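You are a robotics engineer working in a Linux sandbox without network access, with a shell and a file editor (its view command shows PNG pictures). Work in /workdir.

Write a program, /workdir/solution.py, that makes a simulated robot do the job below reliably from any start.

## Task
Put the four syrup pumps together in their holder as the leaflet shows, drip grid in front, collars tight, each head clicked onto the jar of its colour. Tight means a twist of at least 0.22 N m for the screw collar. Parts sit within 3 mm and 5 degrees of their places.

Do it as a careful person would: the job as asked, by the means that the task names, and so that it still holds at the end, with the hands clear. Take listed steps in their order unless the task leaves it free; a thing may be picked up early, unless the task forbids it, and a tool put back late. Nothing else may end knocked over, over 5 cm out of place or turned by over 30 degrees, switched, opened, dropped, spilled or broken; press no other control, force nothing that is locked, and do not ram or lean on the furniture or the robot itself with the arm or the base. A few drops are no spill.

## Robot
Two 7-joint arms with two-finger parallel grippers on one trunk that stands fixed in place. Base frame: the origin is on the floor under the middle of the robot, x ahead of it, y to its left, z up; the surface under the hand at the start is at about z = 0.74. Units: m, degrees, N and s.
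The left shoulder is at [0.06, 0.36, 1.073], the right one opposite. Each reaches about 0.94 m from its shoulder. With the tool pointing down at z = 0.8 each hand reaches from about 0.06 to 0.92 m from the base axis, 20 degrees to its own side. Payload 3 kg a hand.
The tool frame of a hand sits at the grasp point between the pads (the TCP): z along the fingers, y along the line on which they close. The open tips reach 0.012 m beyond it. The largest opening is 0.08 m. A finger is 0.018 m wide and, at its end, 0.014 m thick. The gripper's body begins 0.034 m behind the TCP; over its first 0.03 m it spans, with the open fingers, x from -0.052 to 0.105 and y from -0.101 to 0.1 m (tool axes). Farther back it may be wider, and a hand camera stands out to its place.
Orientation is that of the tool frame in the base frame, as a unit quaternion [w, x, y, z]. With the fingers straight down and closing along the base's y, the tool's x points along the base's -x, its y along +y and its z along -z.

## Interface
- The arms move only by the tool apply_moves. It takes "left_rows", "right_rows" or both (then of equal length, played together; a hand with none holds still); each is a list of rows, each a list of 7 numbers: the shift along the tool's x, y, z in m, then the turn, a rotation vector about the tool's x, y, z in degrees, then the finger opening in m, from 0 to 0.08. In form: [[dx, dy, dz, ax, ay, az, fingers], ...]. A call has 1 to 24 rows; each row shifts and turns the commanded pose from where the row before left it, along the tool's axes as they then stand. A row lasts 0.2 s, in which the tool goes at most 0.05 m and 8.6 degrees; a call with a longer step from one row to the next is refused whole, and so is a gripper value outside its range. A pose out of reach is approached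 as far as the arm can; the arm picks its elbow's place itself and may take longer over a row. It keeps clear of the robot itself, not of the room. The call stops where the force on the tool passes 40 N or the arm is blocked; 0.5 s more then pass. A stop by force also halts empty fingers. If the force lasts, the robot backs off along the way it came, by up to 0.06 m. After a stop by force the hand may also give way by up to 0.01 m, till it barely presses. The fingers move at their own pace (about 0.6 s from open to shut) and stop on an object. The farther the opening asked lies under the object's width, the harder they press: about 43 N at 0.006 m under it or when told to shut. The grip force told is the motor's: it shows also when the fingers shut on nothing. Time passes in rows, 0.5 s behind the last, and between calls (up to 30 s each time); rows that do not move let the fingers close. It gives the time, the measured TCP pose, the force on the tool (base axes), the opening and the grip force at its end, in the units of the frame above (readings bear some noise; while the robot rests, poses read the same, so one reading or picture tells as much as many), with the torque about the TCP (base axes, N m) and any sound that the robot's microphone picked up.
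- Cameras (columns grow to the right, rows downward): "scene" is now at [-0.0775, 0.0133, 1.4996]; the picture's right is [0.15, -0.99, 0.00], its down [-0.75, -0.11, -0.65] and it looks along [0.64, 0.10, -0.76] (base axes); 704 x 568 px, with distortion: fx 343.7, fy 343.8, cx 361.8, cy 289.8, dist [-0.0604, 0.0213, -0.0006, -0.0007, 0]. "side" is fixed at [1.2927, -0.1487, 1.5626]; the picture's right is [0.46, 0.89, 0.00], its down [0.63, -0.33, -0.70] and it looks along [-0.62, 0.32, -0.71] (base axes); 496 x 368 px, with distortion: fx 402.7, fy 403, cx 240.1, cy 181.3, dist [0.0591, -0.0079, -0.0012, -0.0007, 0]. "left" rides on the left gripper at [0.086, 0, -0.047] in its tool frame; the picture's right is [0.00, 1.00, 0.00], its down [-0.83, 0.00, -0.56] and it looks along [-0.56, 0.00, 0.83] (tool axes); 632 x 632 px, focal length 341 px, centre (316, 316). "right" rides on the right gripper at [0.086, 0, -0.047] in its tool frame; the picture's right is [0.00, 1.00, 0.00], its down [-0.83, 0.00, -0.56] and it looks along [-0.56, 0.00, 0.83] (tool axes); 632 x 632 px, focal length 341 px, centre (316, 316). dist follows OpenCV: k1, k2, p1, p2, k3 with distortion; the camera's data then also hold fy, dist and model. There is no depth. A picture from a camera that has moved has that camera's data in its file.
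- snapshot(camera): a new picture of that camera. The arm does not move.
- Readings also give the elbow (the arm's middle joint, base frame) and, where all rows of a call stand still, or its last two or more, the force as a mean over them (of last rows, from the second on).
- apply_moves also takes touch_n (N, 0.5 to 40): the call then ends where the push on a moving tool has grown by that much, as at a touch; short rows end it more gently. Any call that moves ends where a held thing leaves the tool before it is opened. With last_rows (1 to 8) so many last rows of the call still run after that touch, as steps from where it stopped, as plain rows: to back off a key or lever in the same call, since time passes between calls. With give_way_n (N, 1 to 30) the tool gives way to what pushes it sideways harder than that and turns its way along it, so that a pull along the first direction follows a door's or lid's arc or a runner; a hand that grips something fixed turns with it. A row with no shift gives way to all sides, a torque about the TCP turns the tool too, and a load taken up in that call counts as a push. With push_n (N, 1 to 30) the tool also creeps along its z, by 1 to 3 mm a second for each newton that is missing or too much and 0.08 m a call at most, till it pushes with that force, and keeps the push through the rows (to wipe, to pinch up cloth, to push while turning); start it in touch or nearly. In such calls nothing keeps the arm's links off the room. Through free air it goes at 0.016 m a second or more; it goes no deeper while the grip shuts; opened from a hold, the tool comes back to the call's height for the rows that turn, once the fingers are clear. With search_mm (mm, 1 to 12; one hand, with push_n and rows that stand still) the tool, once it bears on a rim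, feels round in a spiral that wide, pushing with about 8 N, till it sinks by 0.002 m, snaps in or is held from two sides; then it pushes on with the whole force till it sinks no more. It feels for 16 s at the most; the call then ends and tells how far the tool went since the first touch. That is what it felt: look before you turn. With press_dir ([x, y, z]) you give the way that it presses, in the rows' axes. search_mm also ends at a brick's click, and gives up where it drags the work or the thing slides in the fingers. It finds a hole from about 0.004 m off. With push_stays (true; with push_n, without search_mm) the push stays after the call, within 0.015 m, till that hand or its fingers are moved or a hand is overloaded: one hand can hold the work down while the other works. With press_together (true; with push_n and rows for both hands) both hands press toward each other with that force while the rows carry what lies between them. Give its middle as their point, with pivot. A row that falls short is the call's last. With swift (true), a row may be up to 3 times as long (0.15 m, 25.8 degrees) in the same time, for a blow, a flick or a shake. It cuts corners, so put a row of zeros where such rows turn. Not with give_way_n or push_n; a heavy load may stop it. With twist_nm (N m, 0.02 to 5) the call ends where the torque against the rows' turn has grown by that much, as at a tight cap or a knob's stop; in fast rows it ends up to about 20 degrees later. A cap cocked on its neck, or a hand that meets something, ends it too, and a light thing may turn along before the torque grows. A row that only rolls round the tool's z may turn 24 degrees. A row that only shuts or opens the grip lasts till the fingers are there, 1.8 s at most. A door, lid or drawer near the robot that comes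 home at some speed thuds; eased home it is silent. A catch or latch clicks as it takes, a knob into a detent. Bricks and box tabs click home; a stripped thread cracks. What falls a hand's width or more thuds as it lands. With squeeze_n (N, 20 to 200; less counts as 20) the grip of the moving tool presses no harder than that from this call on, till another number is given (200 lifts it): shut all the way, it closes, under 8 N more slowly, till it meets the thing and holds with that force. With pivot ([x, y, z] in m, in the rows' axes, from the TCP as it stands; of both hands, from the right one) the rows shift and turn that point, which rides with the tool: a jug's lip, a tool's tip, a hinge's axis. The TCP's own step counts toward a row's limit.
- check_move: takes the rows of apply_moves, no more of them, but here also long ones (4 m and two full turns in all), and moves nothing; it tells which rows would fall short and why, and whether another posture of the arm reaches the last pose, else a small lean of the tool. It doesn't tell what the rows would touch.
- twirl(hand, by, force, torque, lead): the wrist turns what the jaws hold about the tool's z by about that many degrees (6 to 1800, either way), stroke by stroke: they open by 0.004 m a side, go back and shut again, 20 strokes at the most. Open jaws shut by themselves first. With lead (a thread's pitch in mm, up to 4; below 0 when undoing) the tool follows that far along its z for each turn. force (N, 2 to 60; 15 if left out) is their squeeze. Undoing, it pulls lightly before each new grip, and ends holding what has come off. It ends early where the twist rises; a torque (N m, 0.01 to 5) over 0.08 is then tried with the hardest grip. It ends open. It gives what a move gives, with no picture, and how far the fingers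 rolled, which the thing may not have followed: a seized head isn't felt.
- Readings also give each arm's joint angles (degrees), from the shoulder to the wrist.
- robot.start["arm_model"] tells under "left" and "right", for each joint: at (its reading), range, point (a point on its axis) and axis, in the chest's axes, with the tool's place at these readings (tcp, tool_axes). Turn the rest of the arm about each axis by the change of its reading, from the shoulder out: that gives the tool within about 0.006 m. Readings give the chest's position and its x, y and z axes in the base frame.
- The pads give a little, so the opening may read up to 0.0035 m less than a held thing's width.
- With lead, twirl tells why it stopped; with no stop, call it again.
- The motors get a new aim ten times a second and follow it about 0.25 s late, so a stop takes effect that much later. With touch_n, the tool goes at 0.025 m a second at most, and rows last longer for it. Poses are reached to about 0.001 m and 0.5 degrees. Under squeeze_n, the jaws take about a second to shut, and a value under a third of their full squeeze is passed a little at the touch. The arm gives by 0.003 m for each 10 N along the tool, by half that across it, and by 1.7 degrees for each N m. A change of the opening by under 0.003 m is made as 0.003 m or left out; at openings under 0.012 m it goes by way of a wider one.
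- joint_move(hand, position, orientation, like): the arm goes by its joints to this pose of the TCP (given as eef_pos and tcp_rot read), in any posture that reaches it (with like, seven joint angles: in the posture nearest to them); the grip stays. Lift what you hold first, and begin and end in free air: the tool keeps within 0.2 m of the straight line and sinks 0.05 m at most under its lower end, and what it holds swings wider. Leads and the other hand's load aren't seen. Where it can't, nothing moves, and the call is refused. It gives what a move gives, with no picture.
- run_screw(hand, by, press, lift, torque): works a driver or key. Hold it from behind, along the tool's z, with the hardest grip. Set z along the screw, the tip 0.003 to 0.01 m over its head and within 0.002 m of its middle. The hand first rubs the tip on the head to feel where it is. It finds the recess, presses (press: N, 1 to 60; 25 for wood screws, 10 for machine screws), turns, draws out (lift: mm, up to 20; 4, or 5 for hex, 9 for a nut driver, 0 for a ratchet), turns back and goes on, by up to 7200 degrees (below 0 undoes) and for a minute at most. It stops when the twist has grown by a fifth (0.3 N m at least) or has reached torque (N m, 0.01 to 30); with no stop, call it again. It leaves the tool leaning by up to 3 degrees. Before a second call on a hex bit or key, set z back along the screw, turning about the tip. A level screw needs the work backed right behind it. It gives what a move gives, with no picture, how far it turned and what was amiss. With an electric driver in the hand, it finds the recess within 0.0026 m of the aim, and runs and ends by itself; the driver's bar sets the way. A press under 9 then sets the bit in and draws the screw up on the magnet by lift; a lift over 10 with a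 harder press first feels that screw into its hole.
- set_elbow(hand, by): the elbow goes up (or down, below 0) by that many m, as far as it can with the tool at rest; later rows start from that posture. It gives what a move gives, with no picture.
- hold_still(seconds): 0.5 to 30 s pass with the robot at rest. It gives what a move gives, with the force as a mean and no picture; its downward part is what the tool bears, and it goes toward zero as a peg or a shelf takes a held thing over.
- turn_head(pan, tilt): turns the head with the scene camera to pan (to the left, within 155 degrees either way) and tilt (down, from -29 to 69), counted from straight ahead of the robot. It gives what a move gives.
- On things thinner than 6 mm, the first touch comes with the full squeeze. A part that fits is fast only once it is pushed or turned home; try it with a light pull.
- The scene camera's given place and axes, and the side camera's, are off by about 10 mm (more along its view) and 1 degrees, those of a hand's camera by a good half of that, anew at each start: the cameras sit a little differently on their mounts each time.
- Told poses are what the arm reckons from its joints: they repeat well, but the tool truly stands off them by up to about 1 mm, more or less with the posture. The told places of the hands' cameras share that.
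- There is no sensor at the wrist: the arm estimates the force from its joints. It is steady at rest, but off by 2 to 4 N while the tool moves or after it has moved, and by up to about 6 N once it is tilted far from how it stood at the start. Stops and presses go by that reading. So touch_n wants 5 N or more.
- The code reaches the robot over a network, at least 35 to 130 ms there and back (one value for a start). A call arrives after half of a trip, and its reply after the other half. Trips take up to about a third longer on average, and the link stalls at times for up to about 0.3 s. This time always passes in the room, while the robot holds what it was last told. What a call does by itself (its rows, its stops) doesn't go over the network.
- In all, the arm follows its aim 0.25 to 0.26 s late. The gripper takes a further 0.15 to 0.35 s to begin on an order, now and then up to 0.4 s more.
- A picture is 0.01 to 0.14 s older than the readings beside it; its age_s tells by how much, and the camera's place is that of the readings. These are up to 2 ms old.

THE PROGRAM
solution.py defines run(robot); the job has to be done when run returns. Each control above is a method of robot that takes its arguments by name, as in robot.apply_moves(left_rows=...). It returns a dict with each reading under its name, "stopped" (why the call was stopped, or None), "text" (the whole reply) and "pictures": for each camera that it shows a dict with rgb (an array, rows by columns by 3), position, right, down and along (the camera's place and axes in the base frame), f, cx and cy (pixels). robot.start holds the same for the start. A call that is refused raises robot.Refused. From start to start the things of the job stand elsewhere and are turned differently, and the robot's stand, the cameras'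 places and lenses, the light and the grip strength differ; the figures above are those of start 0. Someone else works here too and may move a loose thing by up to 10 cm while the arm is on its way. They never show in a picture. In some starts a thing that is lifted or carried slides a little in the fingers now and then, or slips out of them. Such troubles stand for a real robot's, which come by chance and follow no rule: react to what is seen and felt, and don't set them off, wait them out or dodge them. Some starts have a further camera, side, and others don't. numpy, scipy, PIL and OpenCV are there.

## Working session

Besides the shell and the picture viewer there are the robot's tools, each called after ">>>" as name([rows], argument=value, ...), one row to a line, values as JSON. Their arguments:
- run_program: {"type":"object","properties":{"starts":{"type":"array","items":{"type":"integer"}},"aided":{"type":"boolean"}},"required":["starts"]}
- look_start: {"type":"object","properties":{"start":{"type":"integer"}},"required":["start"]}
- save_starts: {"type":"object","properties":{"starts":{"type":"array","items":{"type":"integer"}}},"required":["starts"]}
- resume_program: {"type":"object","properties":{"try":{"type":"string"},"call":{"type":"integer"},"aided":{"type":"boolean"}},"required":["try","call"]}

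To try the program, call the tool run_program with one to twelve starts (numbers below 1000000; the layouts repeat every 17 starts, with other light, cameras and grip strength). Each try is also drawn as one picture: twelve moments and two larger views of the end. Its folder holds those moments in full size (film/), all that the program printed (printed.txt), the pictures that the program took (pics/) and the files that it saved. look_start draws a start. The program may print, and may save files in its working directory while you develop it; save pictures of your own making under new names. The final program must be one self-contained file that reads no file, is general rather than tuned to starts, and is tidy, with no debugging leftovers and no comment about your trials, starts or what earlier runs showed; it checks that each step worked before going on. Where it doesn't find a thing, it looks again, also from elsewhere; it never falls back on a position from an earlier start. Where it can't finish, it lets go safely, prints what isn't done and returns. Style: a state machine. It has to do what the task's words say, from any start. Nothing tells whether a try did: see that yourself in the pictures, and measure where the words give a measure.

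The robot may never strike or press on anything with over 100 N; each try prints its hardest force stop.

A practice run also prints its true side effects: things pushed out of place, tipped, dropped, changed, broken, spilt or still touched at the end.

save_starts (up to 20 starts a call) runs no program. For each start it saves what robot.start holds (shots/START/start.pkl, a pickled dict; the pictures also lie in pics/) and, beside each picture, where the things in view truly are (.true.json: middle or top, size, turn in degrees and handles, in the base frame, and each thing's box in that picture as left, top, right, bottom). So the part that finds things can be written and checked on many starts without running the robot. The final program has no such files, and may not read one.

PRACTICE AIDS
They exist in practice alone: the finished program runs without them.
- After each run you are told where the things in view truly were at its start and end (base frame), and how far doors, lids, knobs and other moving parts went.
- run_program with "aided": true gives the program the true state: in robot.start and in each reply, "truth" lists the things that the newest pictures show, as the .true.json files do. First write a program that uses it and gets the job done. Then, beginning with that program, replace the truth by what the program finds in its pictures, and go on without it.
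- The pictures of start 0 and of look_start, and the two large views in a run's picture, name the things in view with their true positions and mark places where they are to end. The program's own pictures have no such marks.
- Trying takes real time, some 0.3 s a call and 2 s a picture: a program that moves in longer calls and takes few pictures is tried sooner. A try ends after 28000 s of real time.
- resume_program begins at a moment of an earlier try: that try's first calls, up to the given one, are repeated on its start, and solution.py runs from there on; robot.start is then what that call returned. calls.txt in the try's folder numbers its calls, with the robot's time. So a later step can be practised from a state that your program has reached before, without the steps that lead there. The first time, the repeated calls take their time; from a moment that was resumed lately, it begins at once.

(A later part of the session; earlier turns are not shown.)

View /tmp/g0.png

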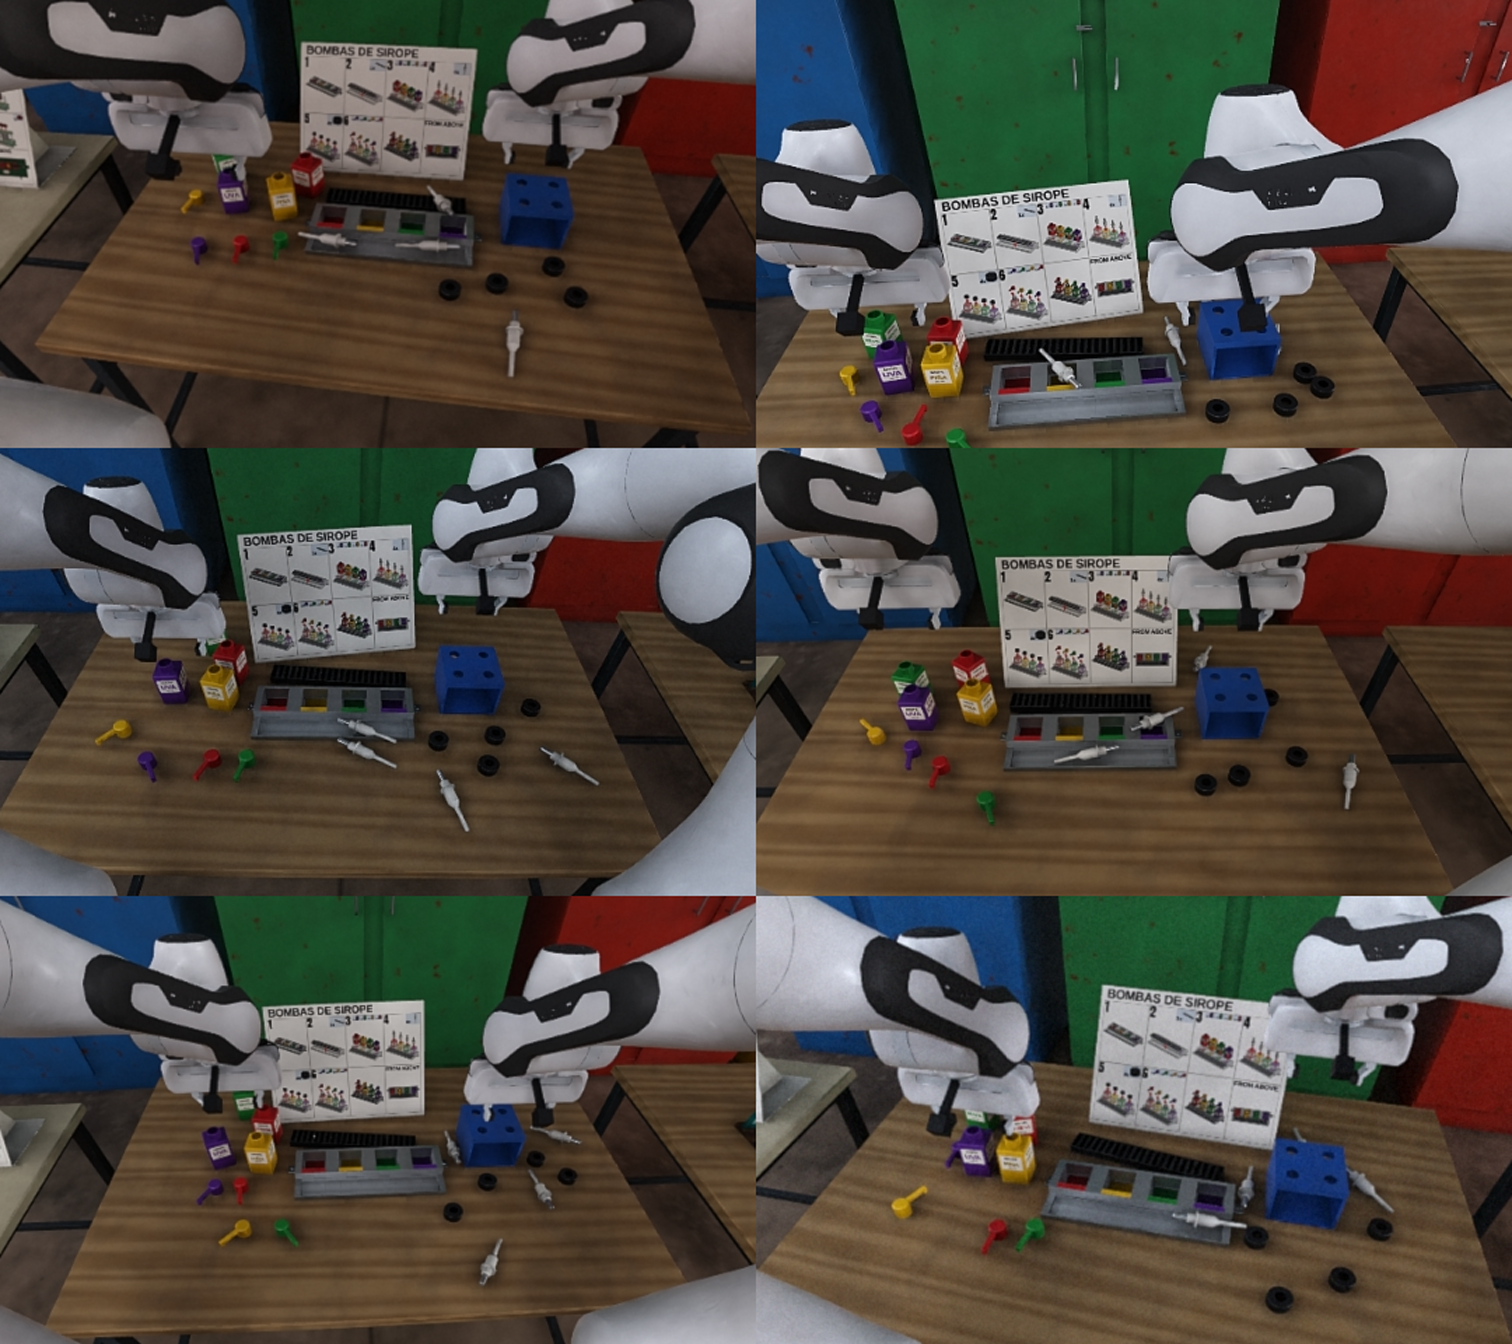

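View /tmp/g1.png

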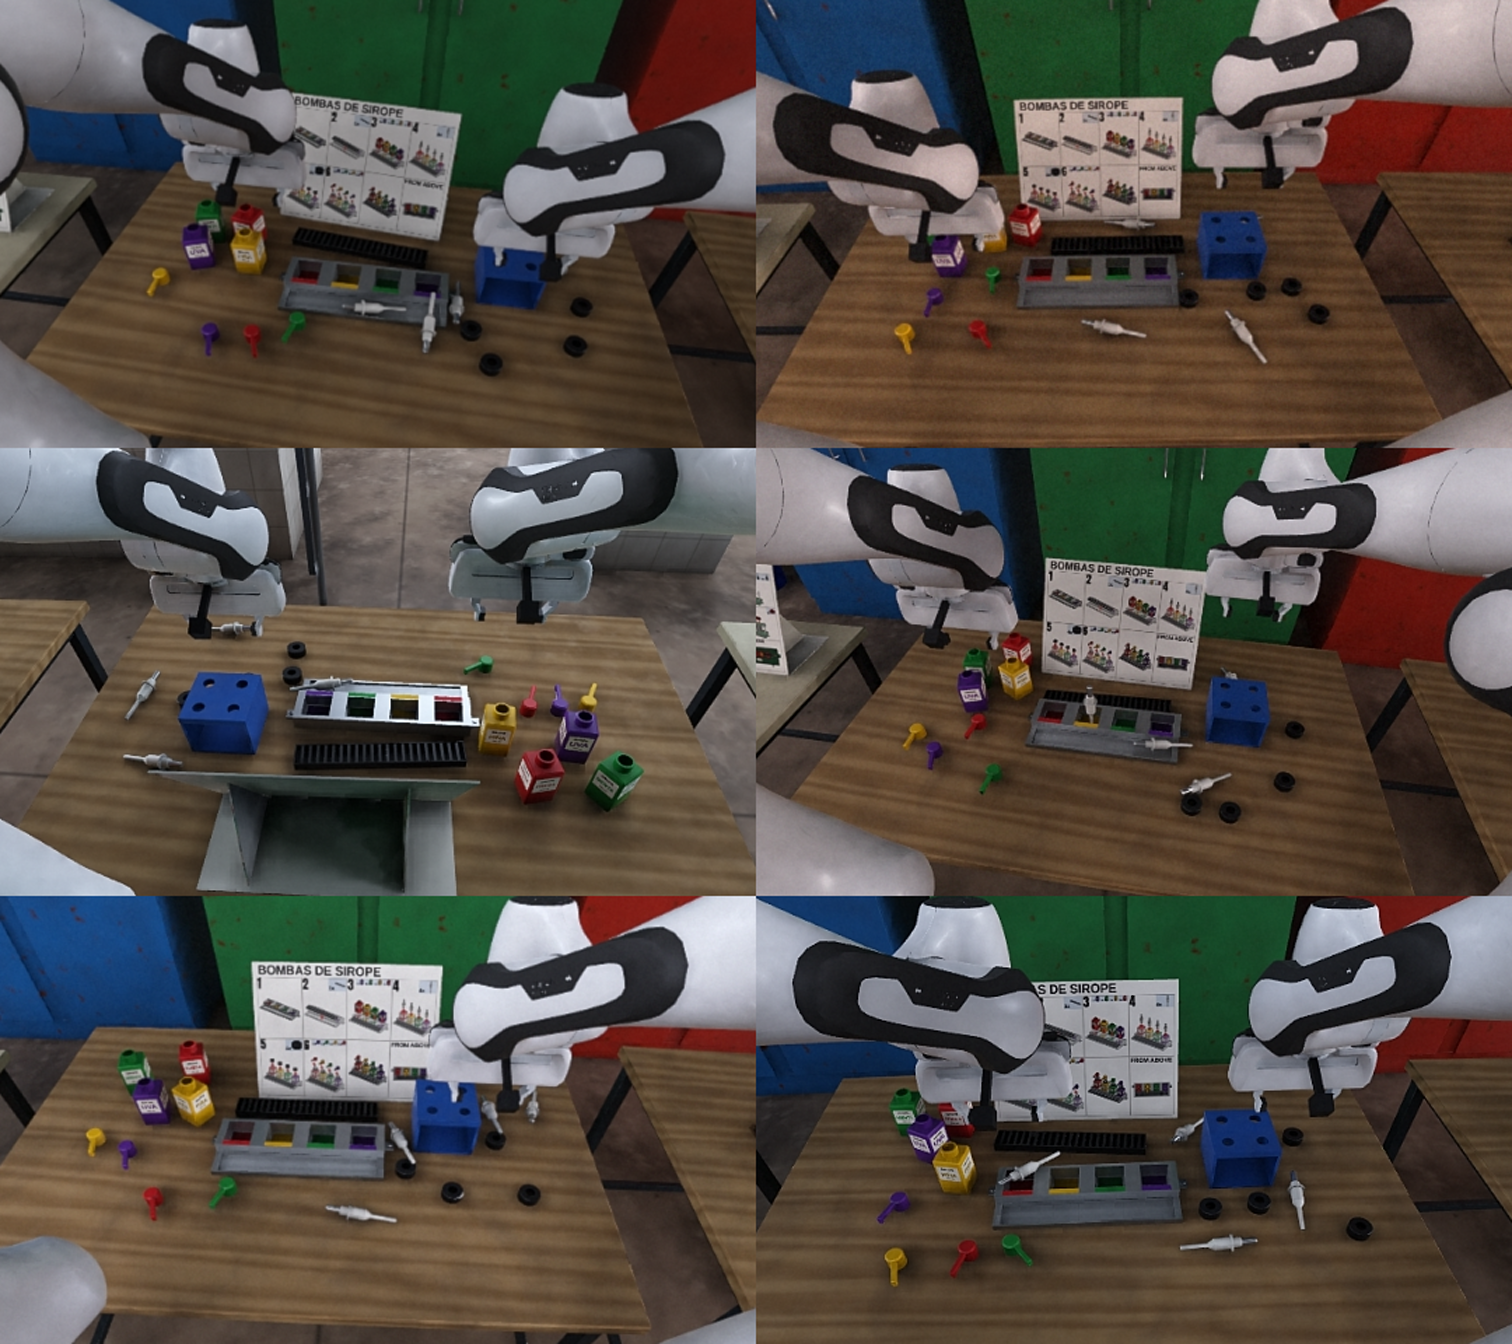

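View /tmp/g2.png

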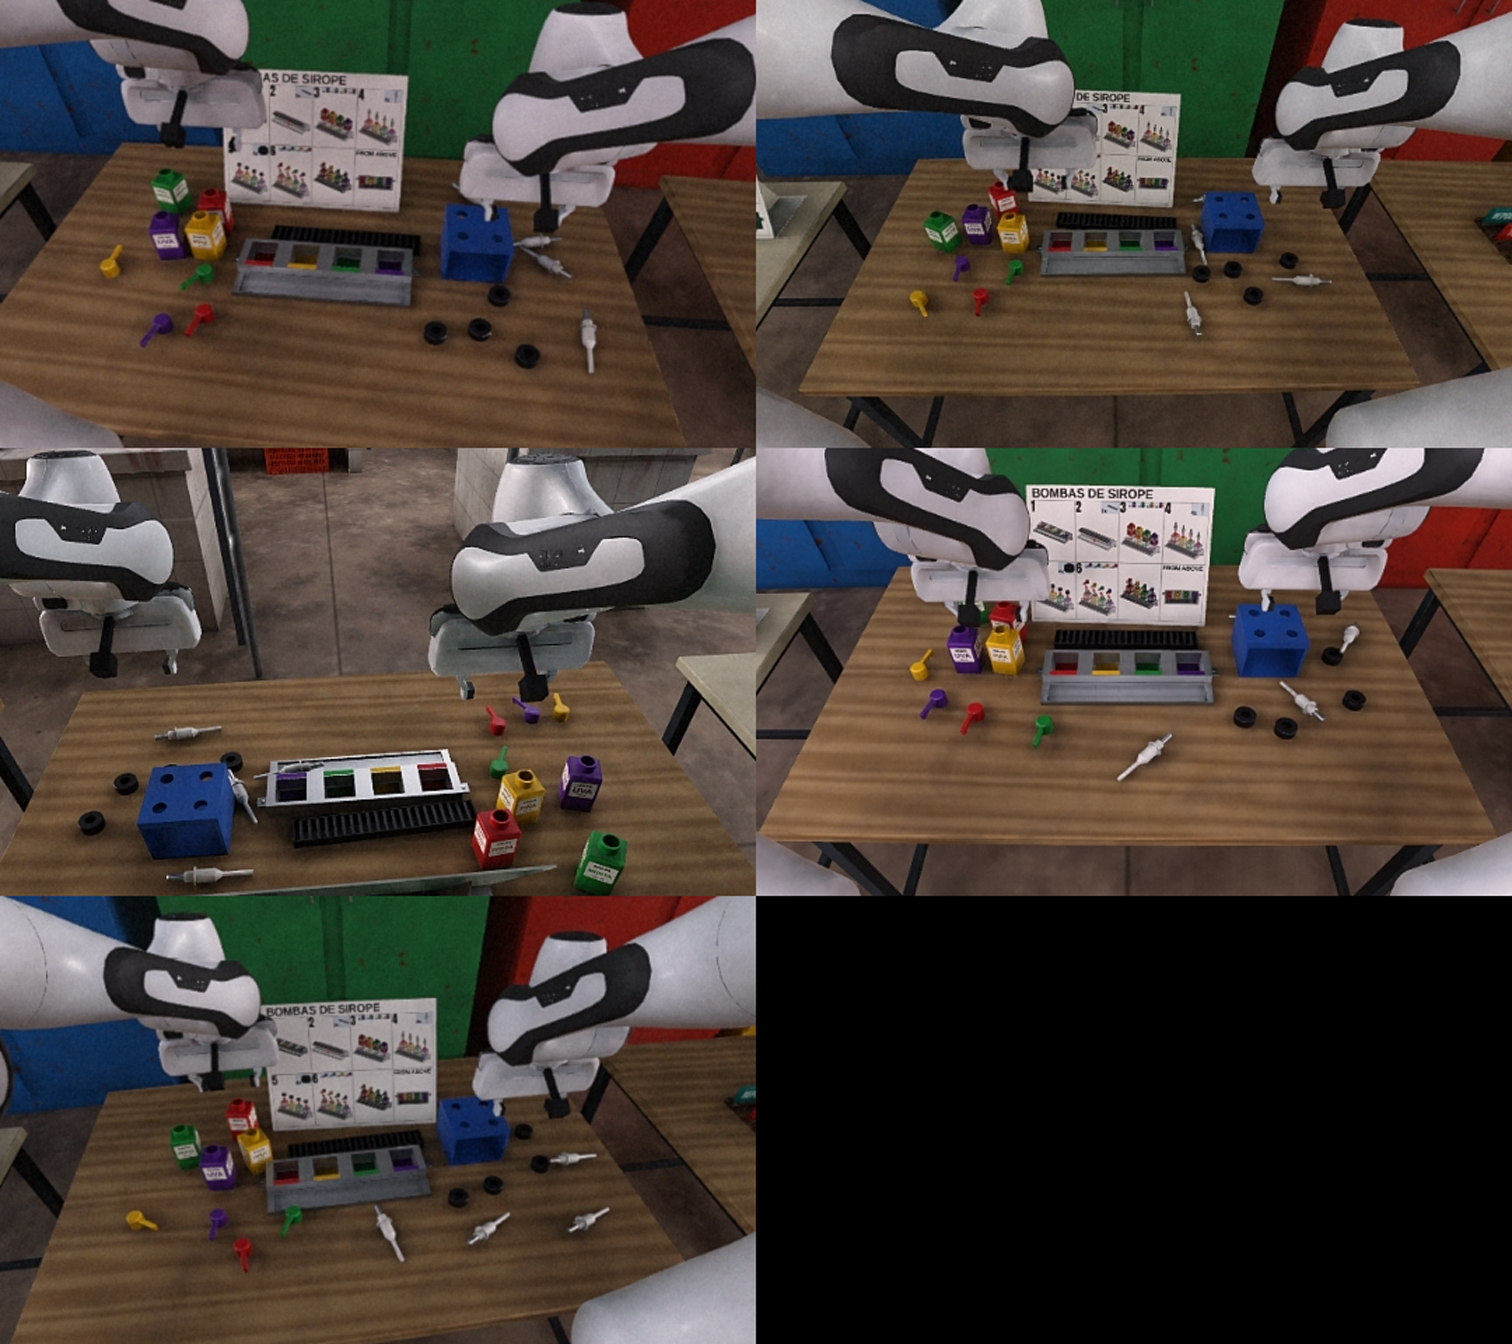

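```bash
cd /workdir; python3 -c "
import json,glob
for s in range(8,17):
    th={}
    for f in glob.glob(f'shots/{s}/pics/*.true.json'):
        for t in json.load(open(f))['things']:
            th[(t['name'],tuple(t['centre']))]=t
    print('---',s)
    print('; '.join('%s %s %d %d'%(th[k]['name'].replace('syrup ','').replace('pump ','').replace('screw ',''),th[k]['centre'],th[k]['yaw'],th[k]['tilt']) for k in sorted(th)))
"
```

```text
--- 8
drip grid [0.538, 0.048, 0.75] 95 0; grape jar [0.578, -0.325, 0.792] 84 0; green head [0.805, -0.157, 0.754] -145 0; mint jar [0.477, -0.372, 0.792] 128 0; pineapple jar [0.586, -0.175, 0.792] 85 0; body [0.493, 0.49, 0.752] -12 83; body [0.673, 0.581, 0.752] 76 83; body [0.72, 0.188, 0.758] -171 87; body [0.919, 0.454, 0.752] -7 83; red head [0.705, -0.262, 0.754] 73 0; collar [0.665, 0.474, 0.749] 96 0; collar [0.73, 0.356, 0.749] -117 0; collar [0.758, 0.261, 0.749] -6 0; collar [0.848, 0.266, 0.749] 87 0; strawberry jar [0.479, -0.24, 0.792] 103 0; yellow head [0.722, -0.39, 0.754] 66 0
--- 9
drip grid [0.724, 0.162, 0.75] -88 0; grape jar [0.675, 0.499, 0.792] -71 0; green head [0.437, 0.373, 0.754] -95 0; mint jar [0.762, 0.517, 0.792] -173 0; pineapple jar [0.743, 0.407, 0.792] -122 0; body [0.504, -0.097, 0.753] 48 83; body [0.598, 0.006, 0.758] -169 87; body [0.632, 0.184, 0.813] -103 0; body [0.857, -0.177, 0.752] 132 83; red head [0.583, 0.466, 0.754] -98 0; collar [0.438, -0.149, 0.749] -106 0; collar [0.445, -0.067, 0.749] -98 0; collar [0.537, -0.272, 0.749] -95 0; collar [0.706, -0.315, 0.749] -96 0; strawberry jar [0.849, 0.437, 0.792] -107 0; yellow head [0.528, 0.599, 0.754] -90 0
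--- 10
drip grid [0.755, 0.15, 0.75] -90 0; grape jar [0.723, 0.494, 0.792] -83 0; green head [0.493, 0.291, 0.754] -110 0; mint jar [0.823, 0.568, 0.792] 105 0; pineapple jar [0.73, 0.403, 0.792] 58 0; body [0.46, 0.011, 0.752] 173 83; body [0.653, -0.068, 0.758] 103 95; body [0.755, -0.28, 0.758] 100 95; body [0.797, -0.387, 0.752] -108 83; red head [0.46, 0.419, 0.754] -70 0; collar [0.524, -0.171, 0.749] -156 0; collar [0.526, -0.329, 0.749] 37 0; collar [0.583, -0.077, 0.749] -63 0; collar [0.679, -0.28, 0.749] -89 0; strawberry jar [0.866, 0.436, 0.792] 15 0; yellow head [0.619, 0.603, 0.754] -76 0
--- 11
drip grid [0.787, 0.088, 0.75] -96 0; grape jar [0.771, 0.384, 0.792] -118 0; green head [0.489, 0.173, 0.754] -51 0; mint jar [0.866, 0.45, 0.792] -93 0; pineapple jar [0.68, 0.313, 0.792] -102 0; body [0.49, -0.188, 0.752] 0 83; body [0.59, -0.361, 0.752] 86 83; body [0.677, 0.164, 0.782] 41 93; body [0.812, -0.173, 0.752] -134 83; red head [0.476, 0.272, 0.754] -107 0; collar [0.513, -0.459, 0.749] 8 0; collar [0.579, -0.187, 0.749] -159 0; collar [0.589, -0.284, 0.749] -107 0; collar [0.779, -0.402, 0.749] 142 0; strawberry jar [0.854, 0.339, 0.792] -95 0; yellow head [0.463, 0.389, 0.754] -77 0
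--- 12
drip grid [0.73, 0.117, 0.75] -91 0; grape jar [0.668, 0.489, 0.792] -80 0; green head [0.579, 0.408, 0.754] -123 0; mint jar [0.817, 0.538, 0.792] -105 0; pineapple jar [0.675, 0.41, 0.792] -94 0; body [0.5, -0.371, 0.752] 87 83; body [0.705, -0.318, 0.752] -51 83; body [0.763, -0.294, 0.752] 10 83; body [0.908, -0.179, 0.752] 144 83; red head [0.472, 0.37, 0.754] -104 0; collar [0.454, -0.249, 0.749] 82 0; collar [0.492, -0.08, 0.749] -143 0; collar [0.507, -0.165, 0.749] -21 0; collar [0.596, -0.21, 0.749] -98 0; strawberry jar [0.752, 0.411, 0.792] -82 0; yellow head [0.615, 0.604, 0.754] 90 0
--- 13
drip grid [0.795, -0.01, 0.75] -95 0; grape jar [0.749, 0.352, 0.792] -93 0; green head [0.604, 0.246, 0.754] -101 0; mint jar [0.723, 0.439, 0.792] -117 0; pineapple jar [0.715, 0.254, 0.792] 174 0; body [0.482, -0.179, 0.752] -84 83; body [0.578, -0.462, 0.752] -12 83; body [0.707, -0.228, 0.752] 99 83; body [0.9, -0.297, 0.753] 25 83; red head [0.513, 0.309, 0.754] -85 0; collar [0.532, -0.334, 0.749] -84 0; collar [0.603, -0.219, 0.749] -7 0; collar [0.618, -0.3, 0.749] 158 0; collar [0.648, -0.453, 0.749] -101 0; strawberry jar [0.845, 0.302, 0.792] -58 0; yellow head [0.509, 0.445, 0.754] -58 0
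--- 14
drip grid [0.567, -0.082, 0.75] 93 0; grape jar [0.594, -0.444, 0.792] 74 0; green head [0.697, -0.329, 0.754] 63 0; mint jar [0.42, -0.413, 0.792] 60 0; pineapple jar [0.569, -0.323, 0.792] 101 0; body [0.482, 0.217, 0.752] -173 83; body [0.655, 0.181, 0.753] 112 83; body [0.709, 0.092, 0.758] 172 87; body [0.852, 0.31, 0.752] -162 83; red head [0.827, -0.348, 0.754] 97 0; collar [0.617, 0.452, 0.749] 173 0; collar [0.712, 0.411, 0.749] 97 0; collar [0.728, 0.328, 0.749] 104 0; collar [0.753, 0.21, 0.749] -35 0; strawberry jar [0.487, -0.257, 0.792] 96 0; yellow head [0.857, -0.505, 0.754] 83 0
--- 15
drip grid [0.802, 0.003, 0.75] -91 0; grape jar [0.725, 0.35, 0.792] -92 0; green head [0.519, 0.167, 0.754] -101 0; mint jar [0.893, 0.372, 0.792] -66 0; pineapple jar [0.724, 0.264, 0.792] -101 0; body [0.464, -0.035, 0.752] 44 83; body [0.609, -0.364, 0.753] 114 83; body [0.808, -0.52, 0.758] 58 95; body [0.882, -0.318, 0.752] -17 83; red head [0.553, 0.312, 0.754] -103 0; collar [0.537, -0.316, 0.749] -110 0; collar [0.566, -0.238, 0.749] -155 0; collar [0.614, -0.477, 0.749] 93 0; collar [0.751, -0.467, 0.749] -87 0; strawberry jar [0.811, 0.271, 0.792] -109 0; yellow head [0.717, 0.453, 0.754] 76 0
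--- 16
drip grid [0.734, -0.085, 0.75] -89 0; grape jar [0.671, 0.235, 0.792] -95 0; green head [0.519, 0.083, 0.754] -115 0; mint jar [0.754, 0.314, 0.792] -83 0; pineapple jar [0.715, 0.151, 0.792] -65 0; body [0.432, -0.542, 0.752] -158 83; body [0.443, -0.325, 0.752] -149 83; body [0.463, -0.118, 0.753] -80 83; body [0.609, -0.588, 0.755] -175 81; red head [0.447, 0.176, 0.754] -82 0; collar [0.535, -0.285, 0.749] -27 0; collar [0.559, -0.374, 0.749] 42 0; collar [0.606, -0.506, 0.749] -102 0; collar [0.723, -0.51, 0.749] -83 0; strawberry jar [0.831, 0.187, 0.792] -11 0; yellow head [0.563, 0.394, 0.754] -33 0
```

>>> look_start(start=8)

```text
time: 0.0
left_eef_pos: [0.5752, 0.3004, 1.0152]
left_tcp_rot: [0.0, -0.001, 1.0, 0.0]
left_force: [0.0, 0.0, 0.0]
left_ft_torque: [0.0, 0.0, 0.0]
left_opening: 0.08
left_gripper_force: 0.1
left_joint angles: [4.3, -1.2, 2.3, 128.7, 0.0, 52.5, 6.7]
left_elbow: [0.136, 0.351, 1.391]
right_eef_pos: [0.5978, -0.153, 1.0431]
right_tcp_rot: [0.0, 0.0, 1.0, 0.0]
right_force: [0.0, 0.0, 0.0]
right_ft_torque: [0.0, 0.0, 0.0]
right_opening: 0.08
right_gripper_force: 0.0
right_joint angles: [16.5, 6.4, 4.7, 114.8, -0.6, 58.9, 21.5]
right_elbow: [0.17, -0.32, 1.378]
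chest position: [0.0, 0.0001, 1.073]
chest axes: [[1.0, 0.0, 0.0], [0.0, 1.0, 0.0], [0.0, 0.0, 1.0]]
head pan, tilt: [5.2, 49.3]
pictures: runs/002_start8/pics/000_scene.png, runs/002_start8/pics/000_right.png, runs/002_start8/pics/000_left.png, runs/002_start8/pics/000_side.png
```

```bash
cd /workdir; python3 -c "
import pickle,cv2,numpy as np
def P(s,c): return pickle.load(open(f'/workdir/shots/{s}/start.pkl','rb'))['pictures'][c]['rgb'][:,:,::-1]
g=np.vstack([np.hstack([P(9,'left'),P(9,'right')]),np.hstack([P(8,'left'),P(8,'right')])])
cv2.imwrite('/tmp/a.png',g)
"
```

```text
(no output)
```

View /tmp/a.png

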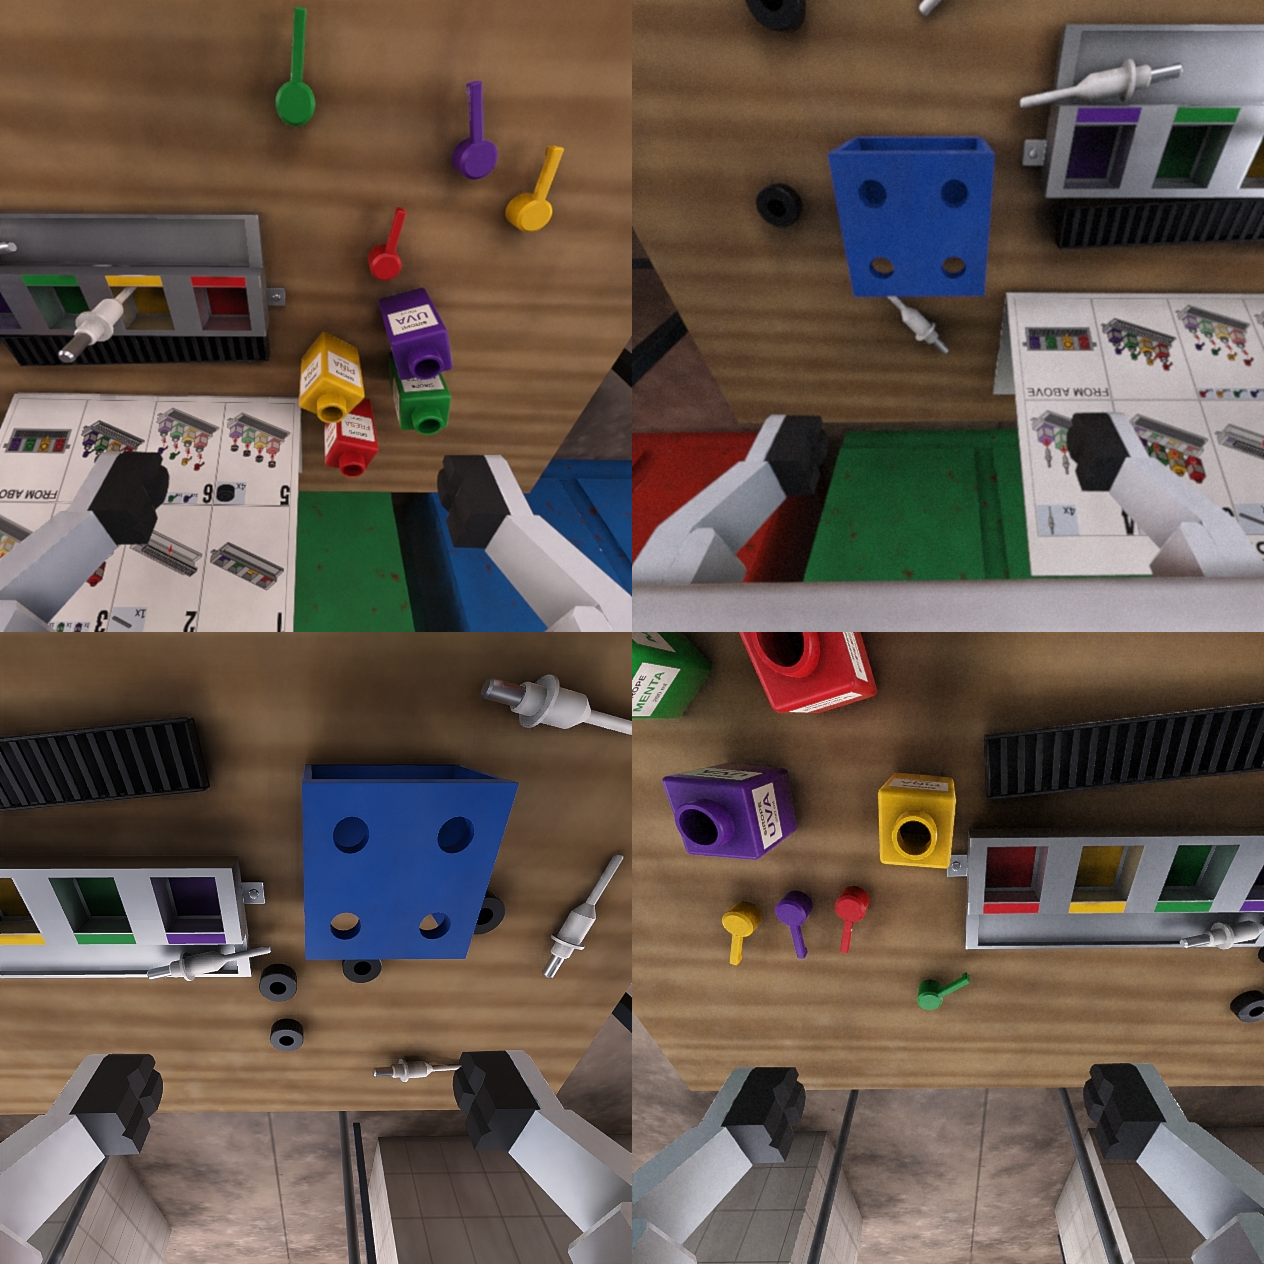

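```bash
mkdir -p /workdir/dev; cd /workdir; cat > dev/base.py <<'EOF'
import numpy as np, cv2, pickle, time, math
from scipy.spatial.transform import Rotation as Rot
def qmat(q): return Rot.from_quat([q[1],q[2],q[3],q[0]]).as_matrix()
def matq(R):
    q=Rot.from_matrix(R).as_quat(); return [float(q[3]),float(q[0]),float(q[1]),float(q[2])]
def rot(axis,deg):
    a=np.array(axis,float); return Rot.from_rotvec(a/np.linalg.norm(a)*np.radians(deg)).as_matrix()
DOWN=np.diag([-1.,1,-1])
def down(yaw=0,pitch=0): return rot([0,0,1],yaw)@rot([0,1,0],-pitch)@DOWN
class X:
    def __init__(s,robot):
        s.r=robot; s.last=robot.start; s.n=0
        s.grip={h:robot.start[h+'_opening'] for h in('left','right')}
    def pose(s,h): return np.array(s.last[h+'_eef_pos']),qmat(s.last[h+'_tcp_rot'])
    def call(s,name,**k):
        t=time.time(); r=getattr(s.r,name)(**k); 
        if 'left_eef_pos' in r: s.last=r
        return r
    def rows(s,h,p,R,g,step=0.045,ang=8):
        p0,R0=s.pose(h); p=np.array(p,float)
        rv=Rot.from_matrix(R0.T@R).as_rotvec()
        n=max(1,int(np.ceil(np.linalg.norm(p-p0)/step)),int(np.ceil(np.degrees(np.linalg.norm(rv))/ang)))
        out=[];Rc=R0
        for i in range(n):
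            d=Rc.T@(p-p0)/n
            out.append([*map(float,d),*map(float,np.degrees(rv)/n),float(g)]); Rc=Rc@Rot.from_rotvec(rv/n).as_matrix()
        return out
    def go(s,h,p,R,g=None,step=0.045,ang=8,**k):
        if g is not None: s.grip[h]=g
        rows=s.rows(h,p,R,s.grip[h],step,ang)
        for i in range(0,len(rows),24):
            r=s.call('apply_moves',**{h+'_rows':rows[i:i+24]},**k)
            if r['stopped']: print('stopped',r['stopped']); break
        p1,R1=s.pose(h)
        print('go',h,np.round(p,4),'err',np.round(p1-p,4),round(np.degrees(Rot.from_matrix(R1.T@R).magnitude()),2),r[h+'_joint angles'],'F',r[h+'_force'],'op',r[h+'_opening'])
        return r
    def snap(s,c,name):
        r=s.call('snapshot',camera=c); p=r['pictures'][c]
        p=dict(p); p['state']={k:v for k,v in s.last.items() if k not in('pictures',)}
        pickle.dump(p,open(name+'.pkl','wb')); return p
EOF
cat > dev/e1.py <<'EOF'
def run(robot):
    x=X(robot)
    t=time.time()
    r=x.go('left',[0.5,0.45,1.1],down())
    print(time.time()-t, list(r.keys()), list(r['pictures'])); print(r['text'])
    x.go('right',[0.70,0.0,1.05],down(0,40))
    t=time.time(); x.snap('right','leaf0'); print(time.time()-t)
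    for i,(y,z) in enumerate([(0.17,1.0),(0.02,1.0),(0.02,0.90),(0.17,0.90)]):
        x.go('right',[0.83,y,z],down(0,35)); x.snap('right','leaf%d'%(i+1))
    x.go('right',[0.70,0.1,1.0],down(0,0))
    r=robot.snapshot(camera='scene'); print(r['text'], list(r.keys()))
    for i,(p,R) in enumerate([([0.68,0.1,0.95],down(0,-34)),([0.62,0.0,0.88],down(0,0)),([0.62,0.22,0.88],down(0,0)),([0.44,-0.155,0.84],down(0,-34)),([0.48,-0.155,0.80],down(0,0)),([0.6,-0.13,0.80],down(0,0))]):
        x.go('right',p,R); x.snap('right','v%d'%i)
    x.go('right',[0.5,-0.3,1.0],down(0,0))
    for i,(p,R) in enumerate([([0.64,0.38,0.82],down(0,0)),([0.72,0.40,0.9],down(0,20)),([0.62,0.42,0.80],down(-60,30))]):
        x.go('left',p,R); x.snap('left','w%d'%i)
EOF
cat dev/base.py dev/e1.py > solution.py
```

```text
(no output)
```

>>> run_program(starts=[0], aided=true)

```text
start 0: the program ran to its end; ended at 31 s after 32 calls; force stops 0; side effects: none; picture: runs/003_start0/film.png
truly, at the start (base frame, m): drip grid middle [0.845, 0.101, 0.75], turned -90.0 degrees; strawberry syrup jar middle [0.873, 0.318, 0.792], turned -109.0 degrees; pump body middle [0.839, -0.002, 0.771], turned -76.0 degrees; pineapple syrup jar middle [0.786, 0.358, 0.792], turned -68.0 degrees; pump body middle [0.689, 0.235, 0.759], turned 174.0 degrees; mint syrup jar middle [0.898, 0.531, 0.792], turned -57.0 degrees; pump body middle [0.468, -0.155, 0.752], turned 83.0 degrees; grape syrup jar middle [0.794, 0.478, 0.792], turned -76.0 degrees; pump body middle [0.697, 0.017, 0.757], turned -3.0 degrees; screw collar middle [0.583, -0.035, 0.749], turned 47.0 degrees; red pump head middle [0.634, 0.42, 0.754], turned -85.0 degrees; screw collar middle [0.613, -0.13, 0.749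], turned -1.0 degrees; yellow pump head middle [0.778, 0.586, 0.754], turned -100.0 degrees; screw collar middle [0.597, -0.285, 0.749], turned -79.0 degrees; green pump head middle [0.655, 0.338, 0.754], turned -86.0 degrees; screw collar middle [0.677, -0.25, 0.749], turned -80.0 degrees
truly, at the end (base frame, m): drip grid middle [0.845, 0.101, 0.75], turned -90.0 degrees; strawberry syrup jar middle [0.873, 0.318, 0.792], turned -109.0 degrees; pump body middle [0.839, -0.002, 0.771], turned -76.0 degrees; pineapple syrup jar middle [0.786, 0.358, 0.792], turned -68.0 degrees; pump body middle [0.689, 0.235, 0.759], turned 174.0 degrees; mint syrup jar middle [0.898, 0.531, 0.792], turned -57.0 degrees; pump body middle [0.468, -0.155, 0.752], turned 83.0 degrees; grape syrup jar middle [0.794, 0.478, 0.792], turned -76.0 degrees; pump body middle [0.697, 0.017, 0.757], turned -3.0 degrees; screw collar middle [0.583, -0.035, 0.749], turned 47.0 degrees; red pump head middle [0.634, 0.42, 0.754], turned -85.0 degrees; screw collar middle [0.613, -0.13, 0.749], turned -1.0 degrees; yellow pump head middle [0.778, 0.586, 0.754], turned -100.0 degrees; screw collar middle [0.597, -0.285, 0.749], turned -79.0 degrees; green pump head middle [0.655, 0.338, 0.754], turned -86.0 degrees; screw collar middle [0.677, -0.25, 0.749], turned -80.0 degrees
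_force: 0.0
right_joint angles: [14.4, 18.8, 4.9, 102.1, -1.8, 59.2, 20.0]
right_elbow: [0.232, -0.308, 1.346]
left joints allow a turn about the tool's z of: [240.0, -130.0]
chest position: [-0.0001, -0.0, 1.073]
chest axes: [[1.0, 0.0, 0.0], [0.0, 1.0, 0.0001], [0.0, -0.0001, 1.0]]
head pan, tilt: [8.7, 49.3]
go right [0.7  0.   1.05] err [ 0.0002 -0.0001  0.0005] 0.28 [35.9, 21.6, -6.4, 103.4, -42.1, 25.7, 64.5] F [1.2, 0.8, -0.7] op 0.08
0.6736736297607422
go right [0.83 0.17 1.  ] err [-0.028  -0.0338  0.0092] 1.12 [37.1, 70.3, 0.0, 26.1, -25.3, 56.1, 46.1] F [0.7, 1.3, -1.3] op 0.08
go right [0.83 0.02 1.  ] err [0.     0.0009 0.0011] 0.26 [28.1, 49.8, -0.3, 64.1, -25.8, 37.1, 44.6] F [0.6, 1.0, -0.7] op 0.08
go right [0.83 0.02 0.9 ] err [ 0.0006 -0.0006 -0.0004] 0.17 [29.3, 58.0, -3.3, 64.2, -27.6, 29.1, 49.1] F [0.5, 0.7, -0.7] op 0.08
go right [0.83 0.17 0.9 ] err [-0.0011 -0.0732 -0.0002] 0.43 [33.8, 77.8, -2.1, 28.0, -22.7, 46.9, 45.3] F [0.5, 0.8, -0.5] op 0.08
go right [0.7 0.1 1. ] err [ 0.0004  0.0008 -0.0001] 0.16 [30.6, 56.8, 12.2, 41.8, -10.4, 82.1, 38.9] F [1.1, 0.0, -0.8] op 0.08
taken ['stopped', 'text', 'taken', 'truth', 'pictures']
go right [0.68 0.1  0.95] err [0.0169 0.0003 0.0436] 30.68 [32.2, 65.1, 11.4, 26.8, -8.4, 91.2, 37.8] F [1.5, 0.7, 0.3] op 0.08
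go right [0.62 0.   0.88] err [-0.0006 -0.0008 -0.0001] 0.2 [20.0, 34.1, 14.3, 100.3, -11.1, 47.0, 39.6] F [-0.2, 1.5, -0.6] op 0.08
go right [0.62 0.22 0.88] err [-0.0005  0.0002  0.0011] 0.38 [41.8, 71.0, 12.7, 33.3, -12.5, 76.5, 48.6] F [0.8, 0.7, -0.3] op 0.08
go right [ 0.44  -0.155  0.84 ] err [-0.0005  0.0007 -0.001 ] 0.6 [2.7, 21.8, 20.7, 127.7, 7.0, 63.0, 19.2] F [1.4, 1.3, -0.7] op 0.08
go right [ 0.48  -0.155  0.8  ] err [ 0.0004 -0.0004 -0.0005] 0.69 [12.6, 19.5, 11.4, 142.1, -12.1, 19.8, 34.6] F [1.6, 1.5, -0.7] op 0.08
go right [ 0.6  -0.13  0.8 ] err [ 0.0002 -0.0003  0.0004] 0.28 [11.9, 32.1, 10.6, 118.4, -11.0, 30.2, 30.3] F [0.8, 0.7, -0.7] op 0.08
go right [ 0.5 -0.3  1. ] err [-0.0016  0.0013  0.0001] 0.58 [-1.1, -12.8, 9.1, 144.2, 2.5, 48.2, 6.5] F [1.0, 1.9, -1.1] op 0.08
go left [0.64 0.38 0.82] err [-0.0004  0.0002  0.0015] 0.16 [1.2, 28.2, -3.1, 120.4, 2.7, 31.6, -3.7] F [-0.4, -0.2, -0.3] op 0.08
go left [0.72 0.4  0.9 ] err [ 0.0012 -0.0006  0.0001] 0.47 [-2.1, 25.8, -1.1, 117.3, 5.2, 16.9, -8.2] F [0.2, 1.1, -1.0] op 0.08
go left [0.62 0.42 0.8 ] err [-0.0006 -0.002  -0.0005] 0.39 [-58.5, 41.5, 45.9, 129.3, 6.3, 14.7, -88.2] F [0.8, -0.3, 0.3] op 0.08
```

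```bash
cd /workdir; ls -R runs/003_start0 | head -70; head -32 runs/003_start0/printed.txt; cat runs/003_start0/calls.txt | cut -c1-200 | head -12
cat > dev/show.py <<'EOF'
import sys,pickle,cv2,numpy as np
def load(f): return pickle.load(open(f,'rb'))
def sheet(files,cols=2,out='/tmp/a.png',rot=True,sc=1):
    ims=[]
    for f in files:
        im=load(f)['rgb'][:,:,::-1]
        if rot: im=im[::-1,::-1]
        ims.append(cv2.resize(np.ascontiguousarray(im),None,fx=sc,fy=sc,interpolation=cv2.INTER_CUBIC if sc>1 else cv2.INTER_AREA))
    while len(ims)%cols: ims.append(ims[0]*0)
    cv2.imwrite(out,np.vstack([np.hstack(ims[i:i+cols]) for i in range(0,len(ims),cols)]))
if __name__=='__main__':
    sheet(sys.argv[3:],int(sys.argv[1]),sc=float(sys.argv[2]))
EOF
python3 dev/show.py 2 1.2 $(find runs/003_start0 -name 'leaf[1-4].pkl' | sort)
```

```text
runs/003_start0:
calls.txt
film
film.png
leaf0.pkl
leaf1.pkl
leaf2.pkl
leaf3.pkl
leaf4.pkl
pics
printed.txt
solution.py
v0.pkl
v1.pkl
v2.pkl
v3.pkl
v4.pkl
v5.pkl
w0.pkl
w1.pkl
w2.pkl

runs/003_start0/film:
00_0s.png
01_5s.png
02_5s.png
03_12s.png
04_12s.png
05_12s.png
06_17s.png
07_17s.png
08_23s.png
09_28s.png
10_28s.png
11_31s.png

runs/003_start0/pics:
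000_left.json
000_left.png
000_right.json
000_right.png
000_scene.json
000_scene.png
000_side.json
000_side.png
003_right.json
003_right.png
005_right.json
005_right.png
008_right.json
008_right.png
010_right.json
010_right.png
012_right.json
012_right.png
015_scene.json
015_scene.png
017_right.json
017_right.png
019_right.json
019_right.png
022_right.json
022_right.png
024_right.json
024_right.png
026_right.json
026_right.png
029_right.json
029_right.png
032_left.json
go left [0.5  0.45 1.1 ] err [0.0001 0.0007 0.0002] 0.23 [-3.1, -18.4, -7.9, 133.8, -2.6, 64.5, -9.5] F [-0.8, -0.7, -1.2] op 0.08
0.5397109985351562 ['stopped', 'text', 'time', 'left_eef_pos', 'left_tcp_rot', 'left_force', 'left_ft_torque', 'left_opening', 'left_gripper_force', 'left_joint angles', 'left_elbow', 'right_eef_pos', 'right_tcp_rot', 'right_force', 'right_ft_torque', 'right_opening', 'right_gripper_force', 'right_joint angles', 'right_elbow', "left joints allow a turn about the tool's z of", 'chest position', 'chest axes', 'head pan, tilt', 'truth', 'pictures'] []
time: 1.2
left_eef_pos: [0.5001, 0.4507, 1.1002]
left_tcp_rot: [0.0, 0.0, 1.0, -0.002]
left_force: [-0.8, -0.7, -1.2]
left_ft_torque: [0.14, -0.1, 0.09]
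left_opening: 0.08
left_gripper_force: 0.1
left_joint angles: [-3.1, -18.4, -7.9, 133.8, -2.6, 64.5, -9.5]
left_elbow: [0.037, 0.37, 1.399]
right_eef_pos: [0.6655, -0.1537, 1.0132]
right_tcp_rot: [0.0, 0.0, 1.0, 0.0]
right_force: [0.0, 0.3, -0.2]
right_ft_torque: [0.0, -0.02, 0.01]
right_opening: 0.08
right_gripper_force: 0.0
right_joint angles: [14.4, 18.8, 4.9, 102.1, -1.8, 59.2, 20.0]
right_elbow: [0.232, -0.308, 1.346]
left joints allow a turn about the tool's z of: [240.0, -130.0]
chest position: [-0.0001, -0.0, 1.073]
chest axes: [[1.0, 0.0, 0.0], [0.0, 1.0, 0.0001], [0.0, -0.0001, 1.0]]
head pan, tilt: [8.7, 49.3]
go right [0.7  0.   1.05] err [ 0.0002 -0.0001  0.0005] 0.28 [35.9, 21.6, -6.4, 103.4, -42.1, 25.7, 64.5] F [1.2, 0.8, -0.7] op 0.08
0.6736736297607422
go right [0.83 0.17 1.  ] err [-0.028  -0.0338  0.0092] 1.12 [37.1, 70.3, 0.0, 26.1, -25.3, 56.1, 46.1] F [0.7, 1.3, -1.3] op 0.08
go right [0.83 0.02 1.  ] err [0.     0.0009 0.0011] 0.26 [28.1, 49.8, -0.3, 64.1, -25.8, 37.1, 44.6] F [0.6, 1.0, -0.7] op 0.08
go right [0.83 0.02 0.9 ] err [ 0.0006 -0.0006 -0.0004] 0.17 [29.3, 58.0, -3.3, 64.2, -27.6, 29.1, 49.1] F [0.5, 0.7, -0.7] op 0.08
go right [0.83 0.17 0.9 ] err [-0.0011 -0.0732 -0.0002] 0.43 [33.8, 77.8, -2.1, 28.0, -22.7, 46.9, 45.3] F [0.5, 0.8, -0.5] op 0.08
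go right [0.7 0.1 1. ] err [ 0.0004  0.0008 -0.0001] 0.16 [30.6, 56.8, 12.2, 41.8, -10.4, 82.1, 38.9] F [1.1, 0.0, -0.8] op 0.08
taken ['stopped', 'text', 'taken', 'truth', 'pictures']
go right [0.68 0.1  0.95] err [0.0169 0.0003 0.0436] 30.68 [32.2, 65.1, 11.4, 26.8, -8.4, 91.2, 37.8] F [1.5, 0.7, 0.3] op 0.08
1 1.2 s apply_moves
2 2.8 s apply_moves
3 2.8 s snapshot
4 5.0 s apply_moves
5 5.0 s snapshot
6 6.5 s apply_moves
7 6.6 s snapshot
8 7.9 s apply_moves
9 8.0 s snapshot
10 9.7 s apply_moves
11 9.8 s snapshot
12 11.6 s apply_moves
```

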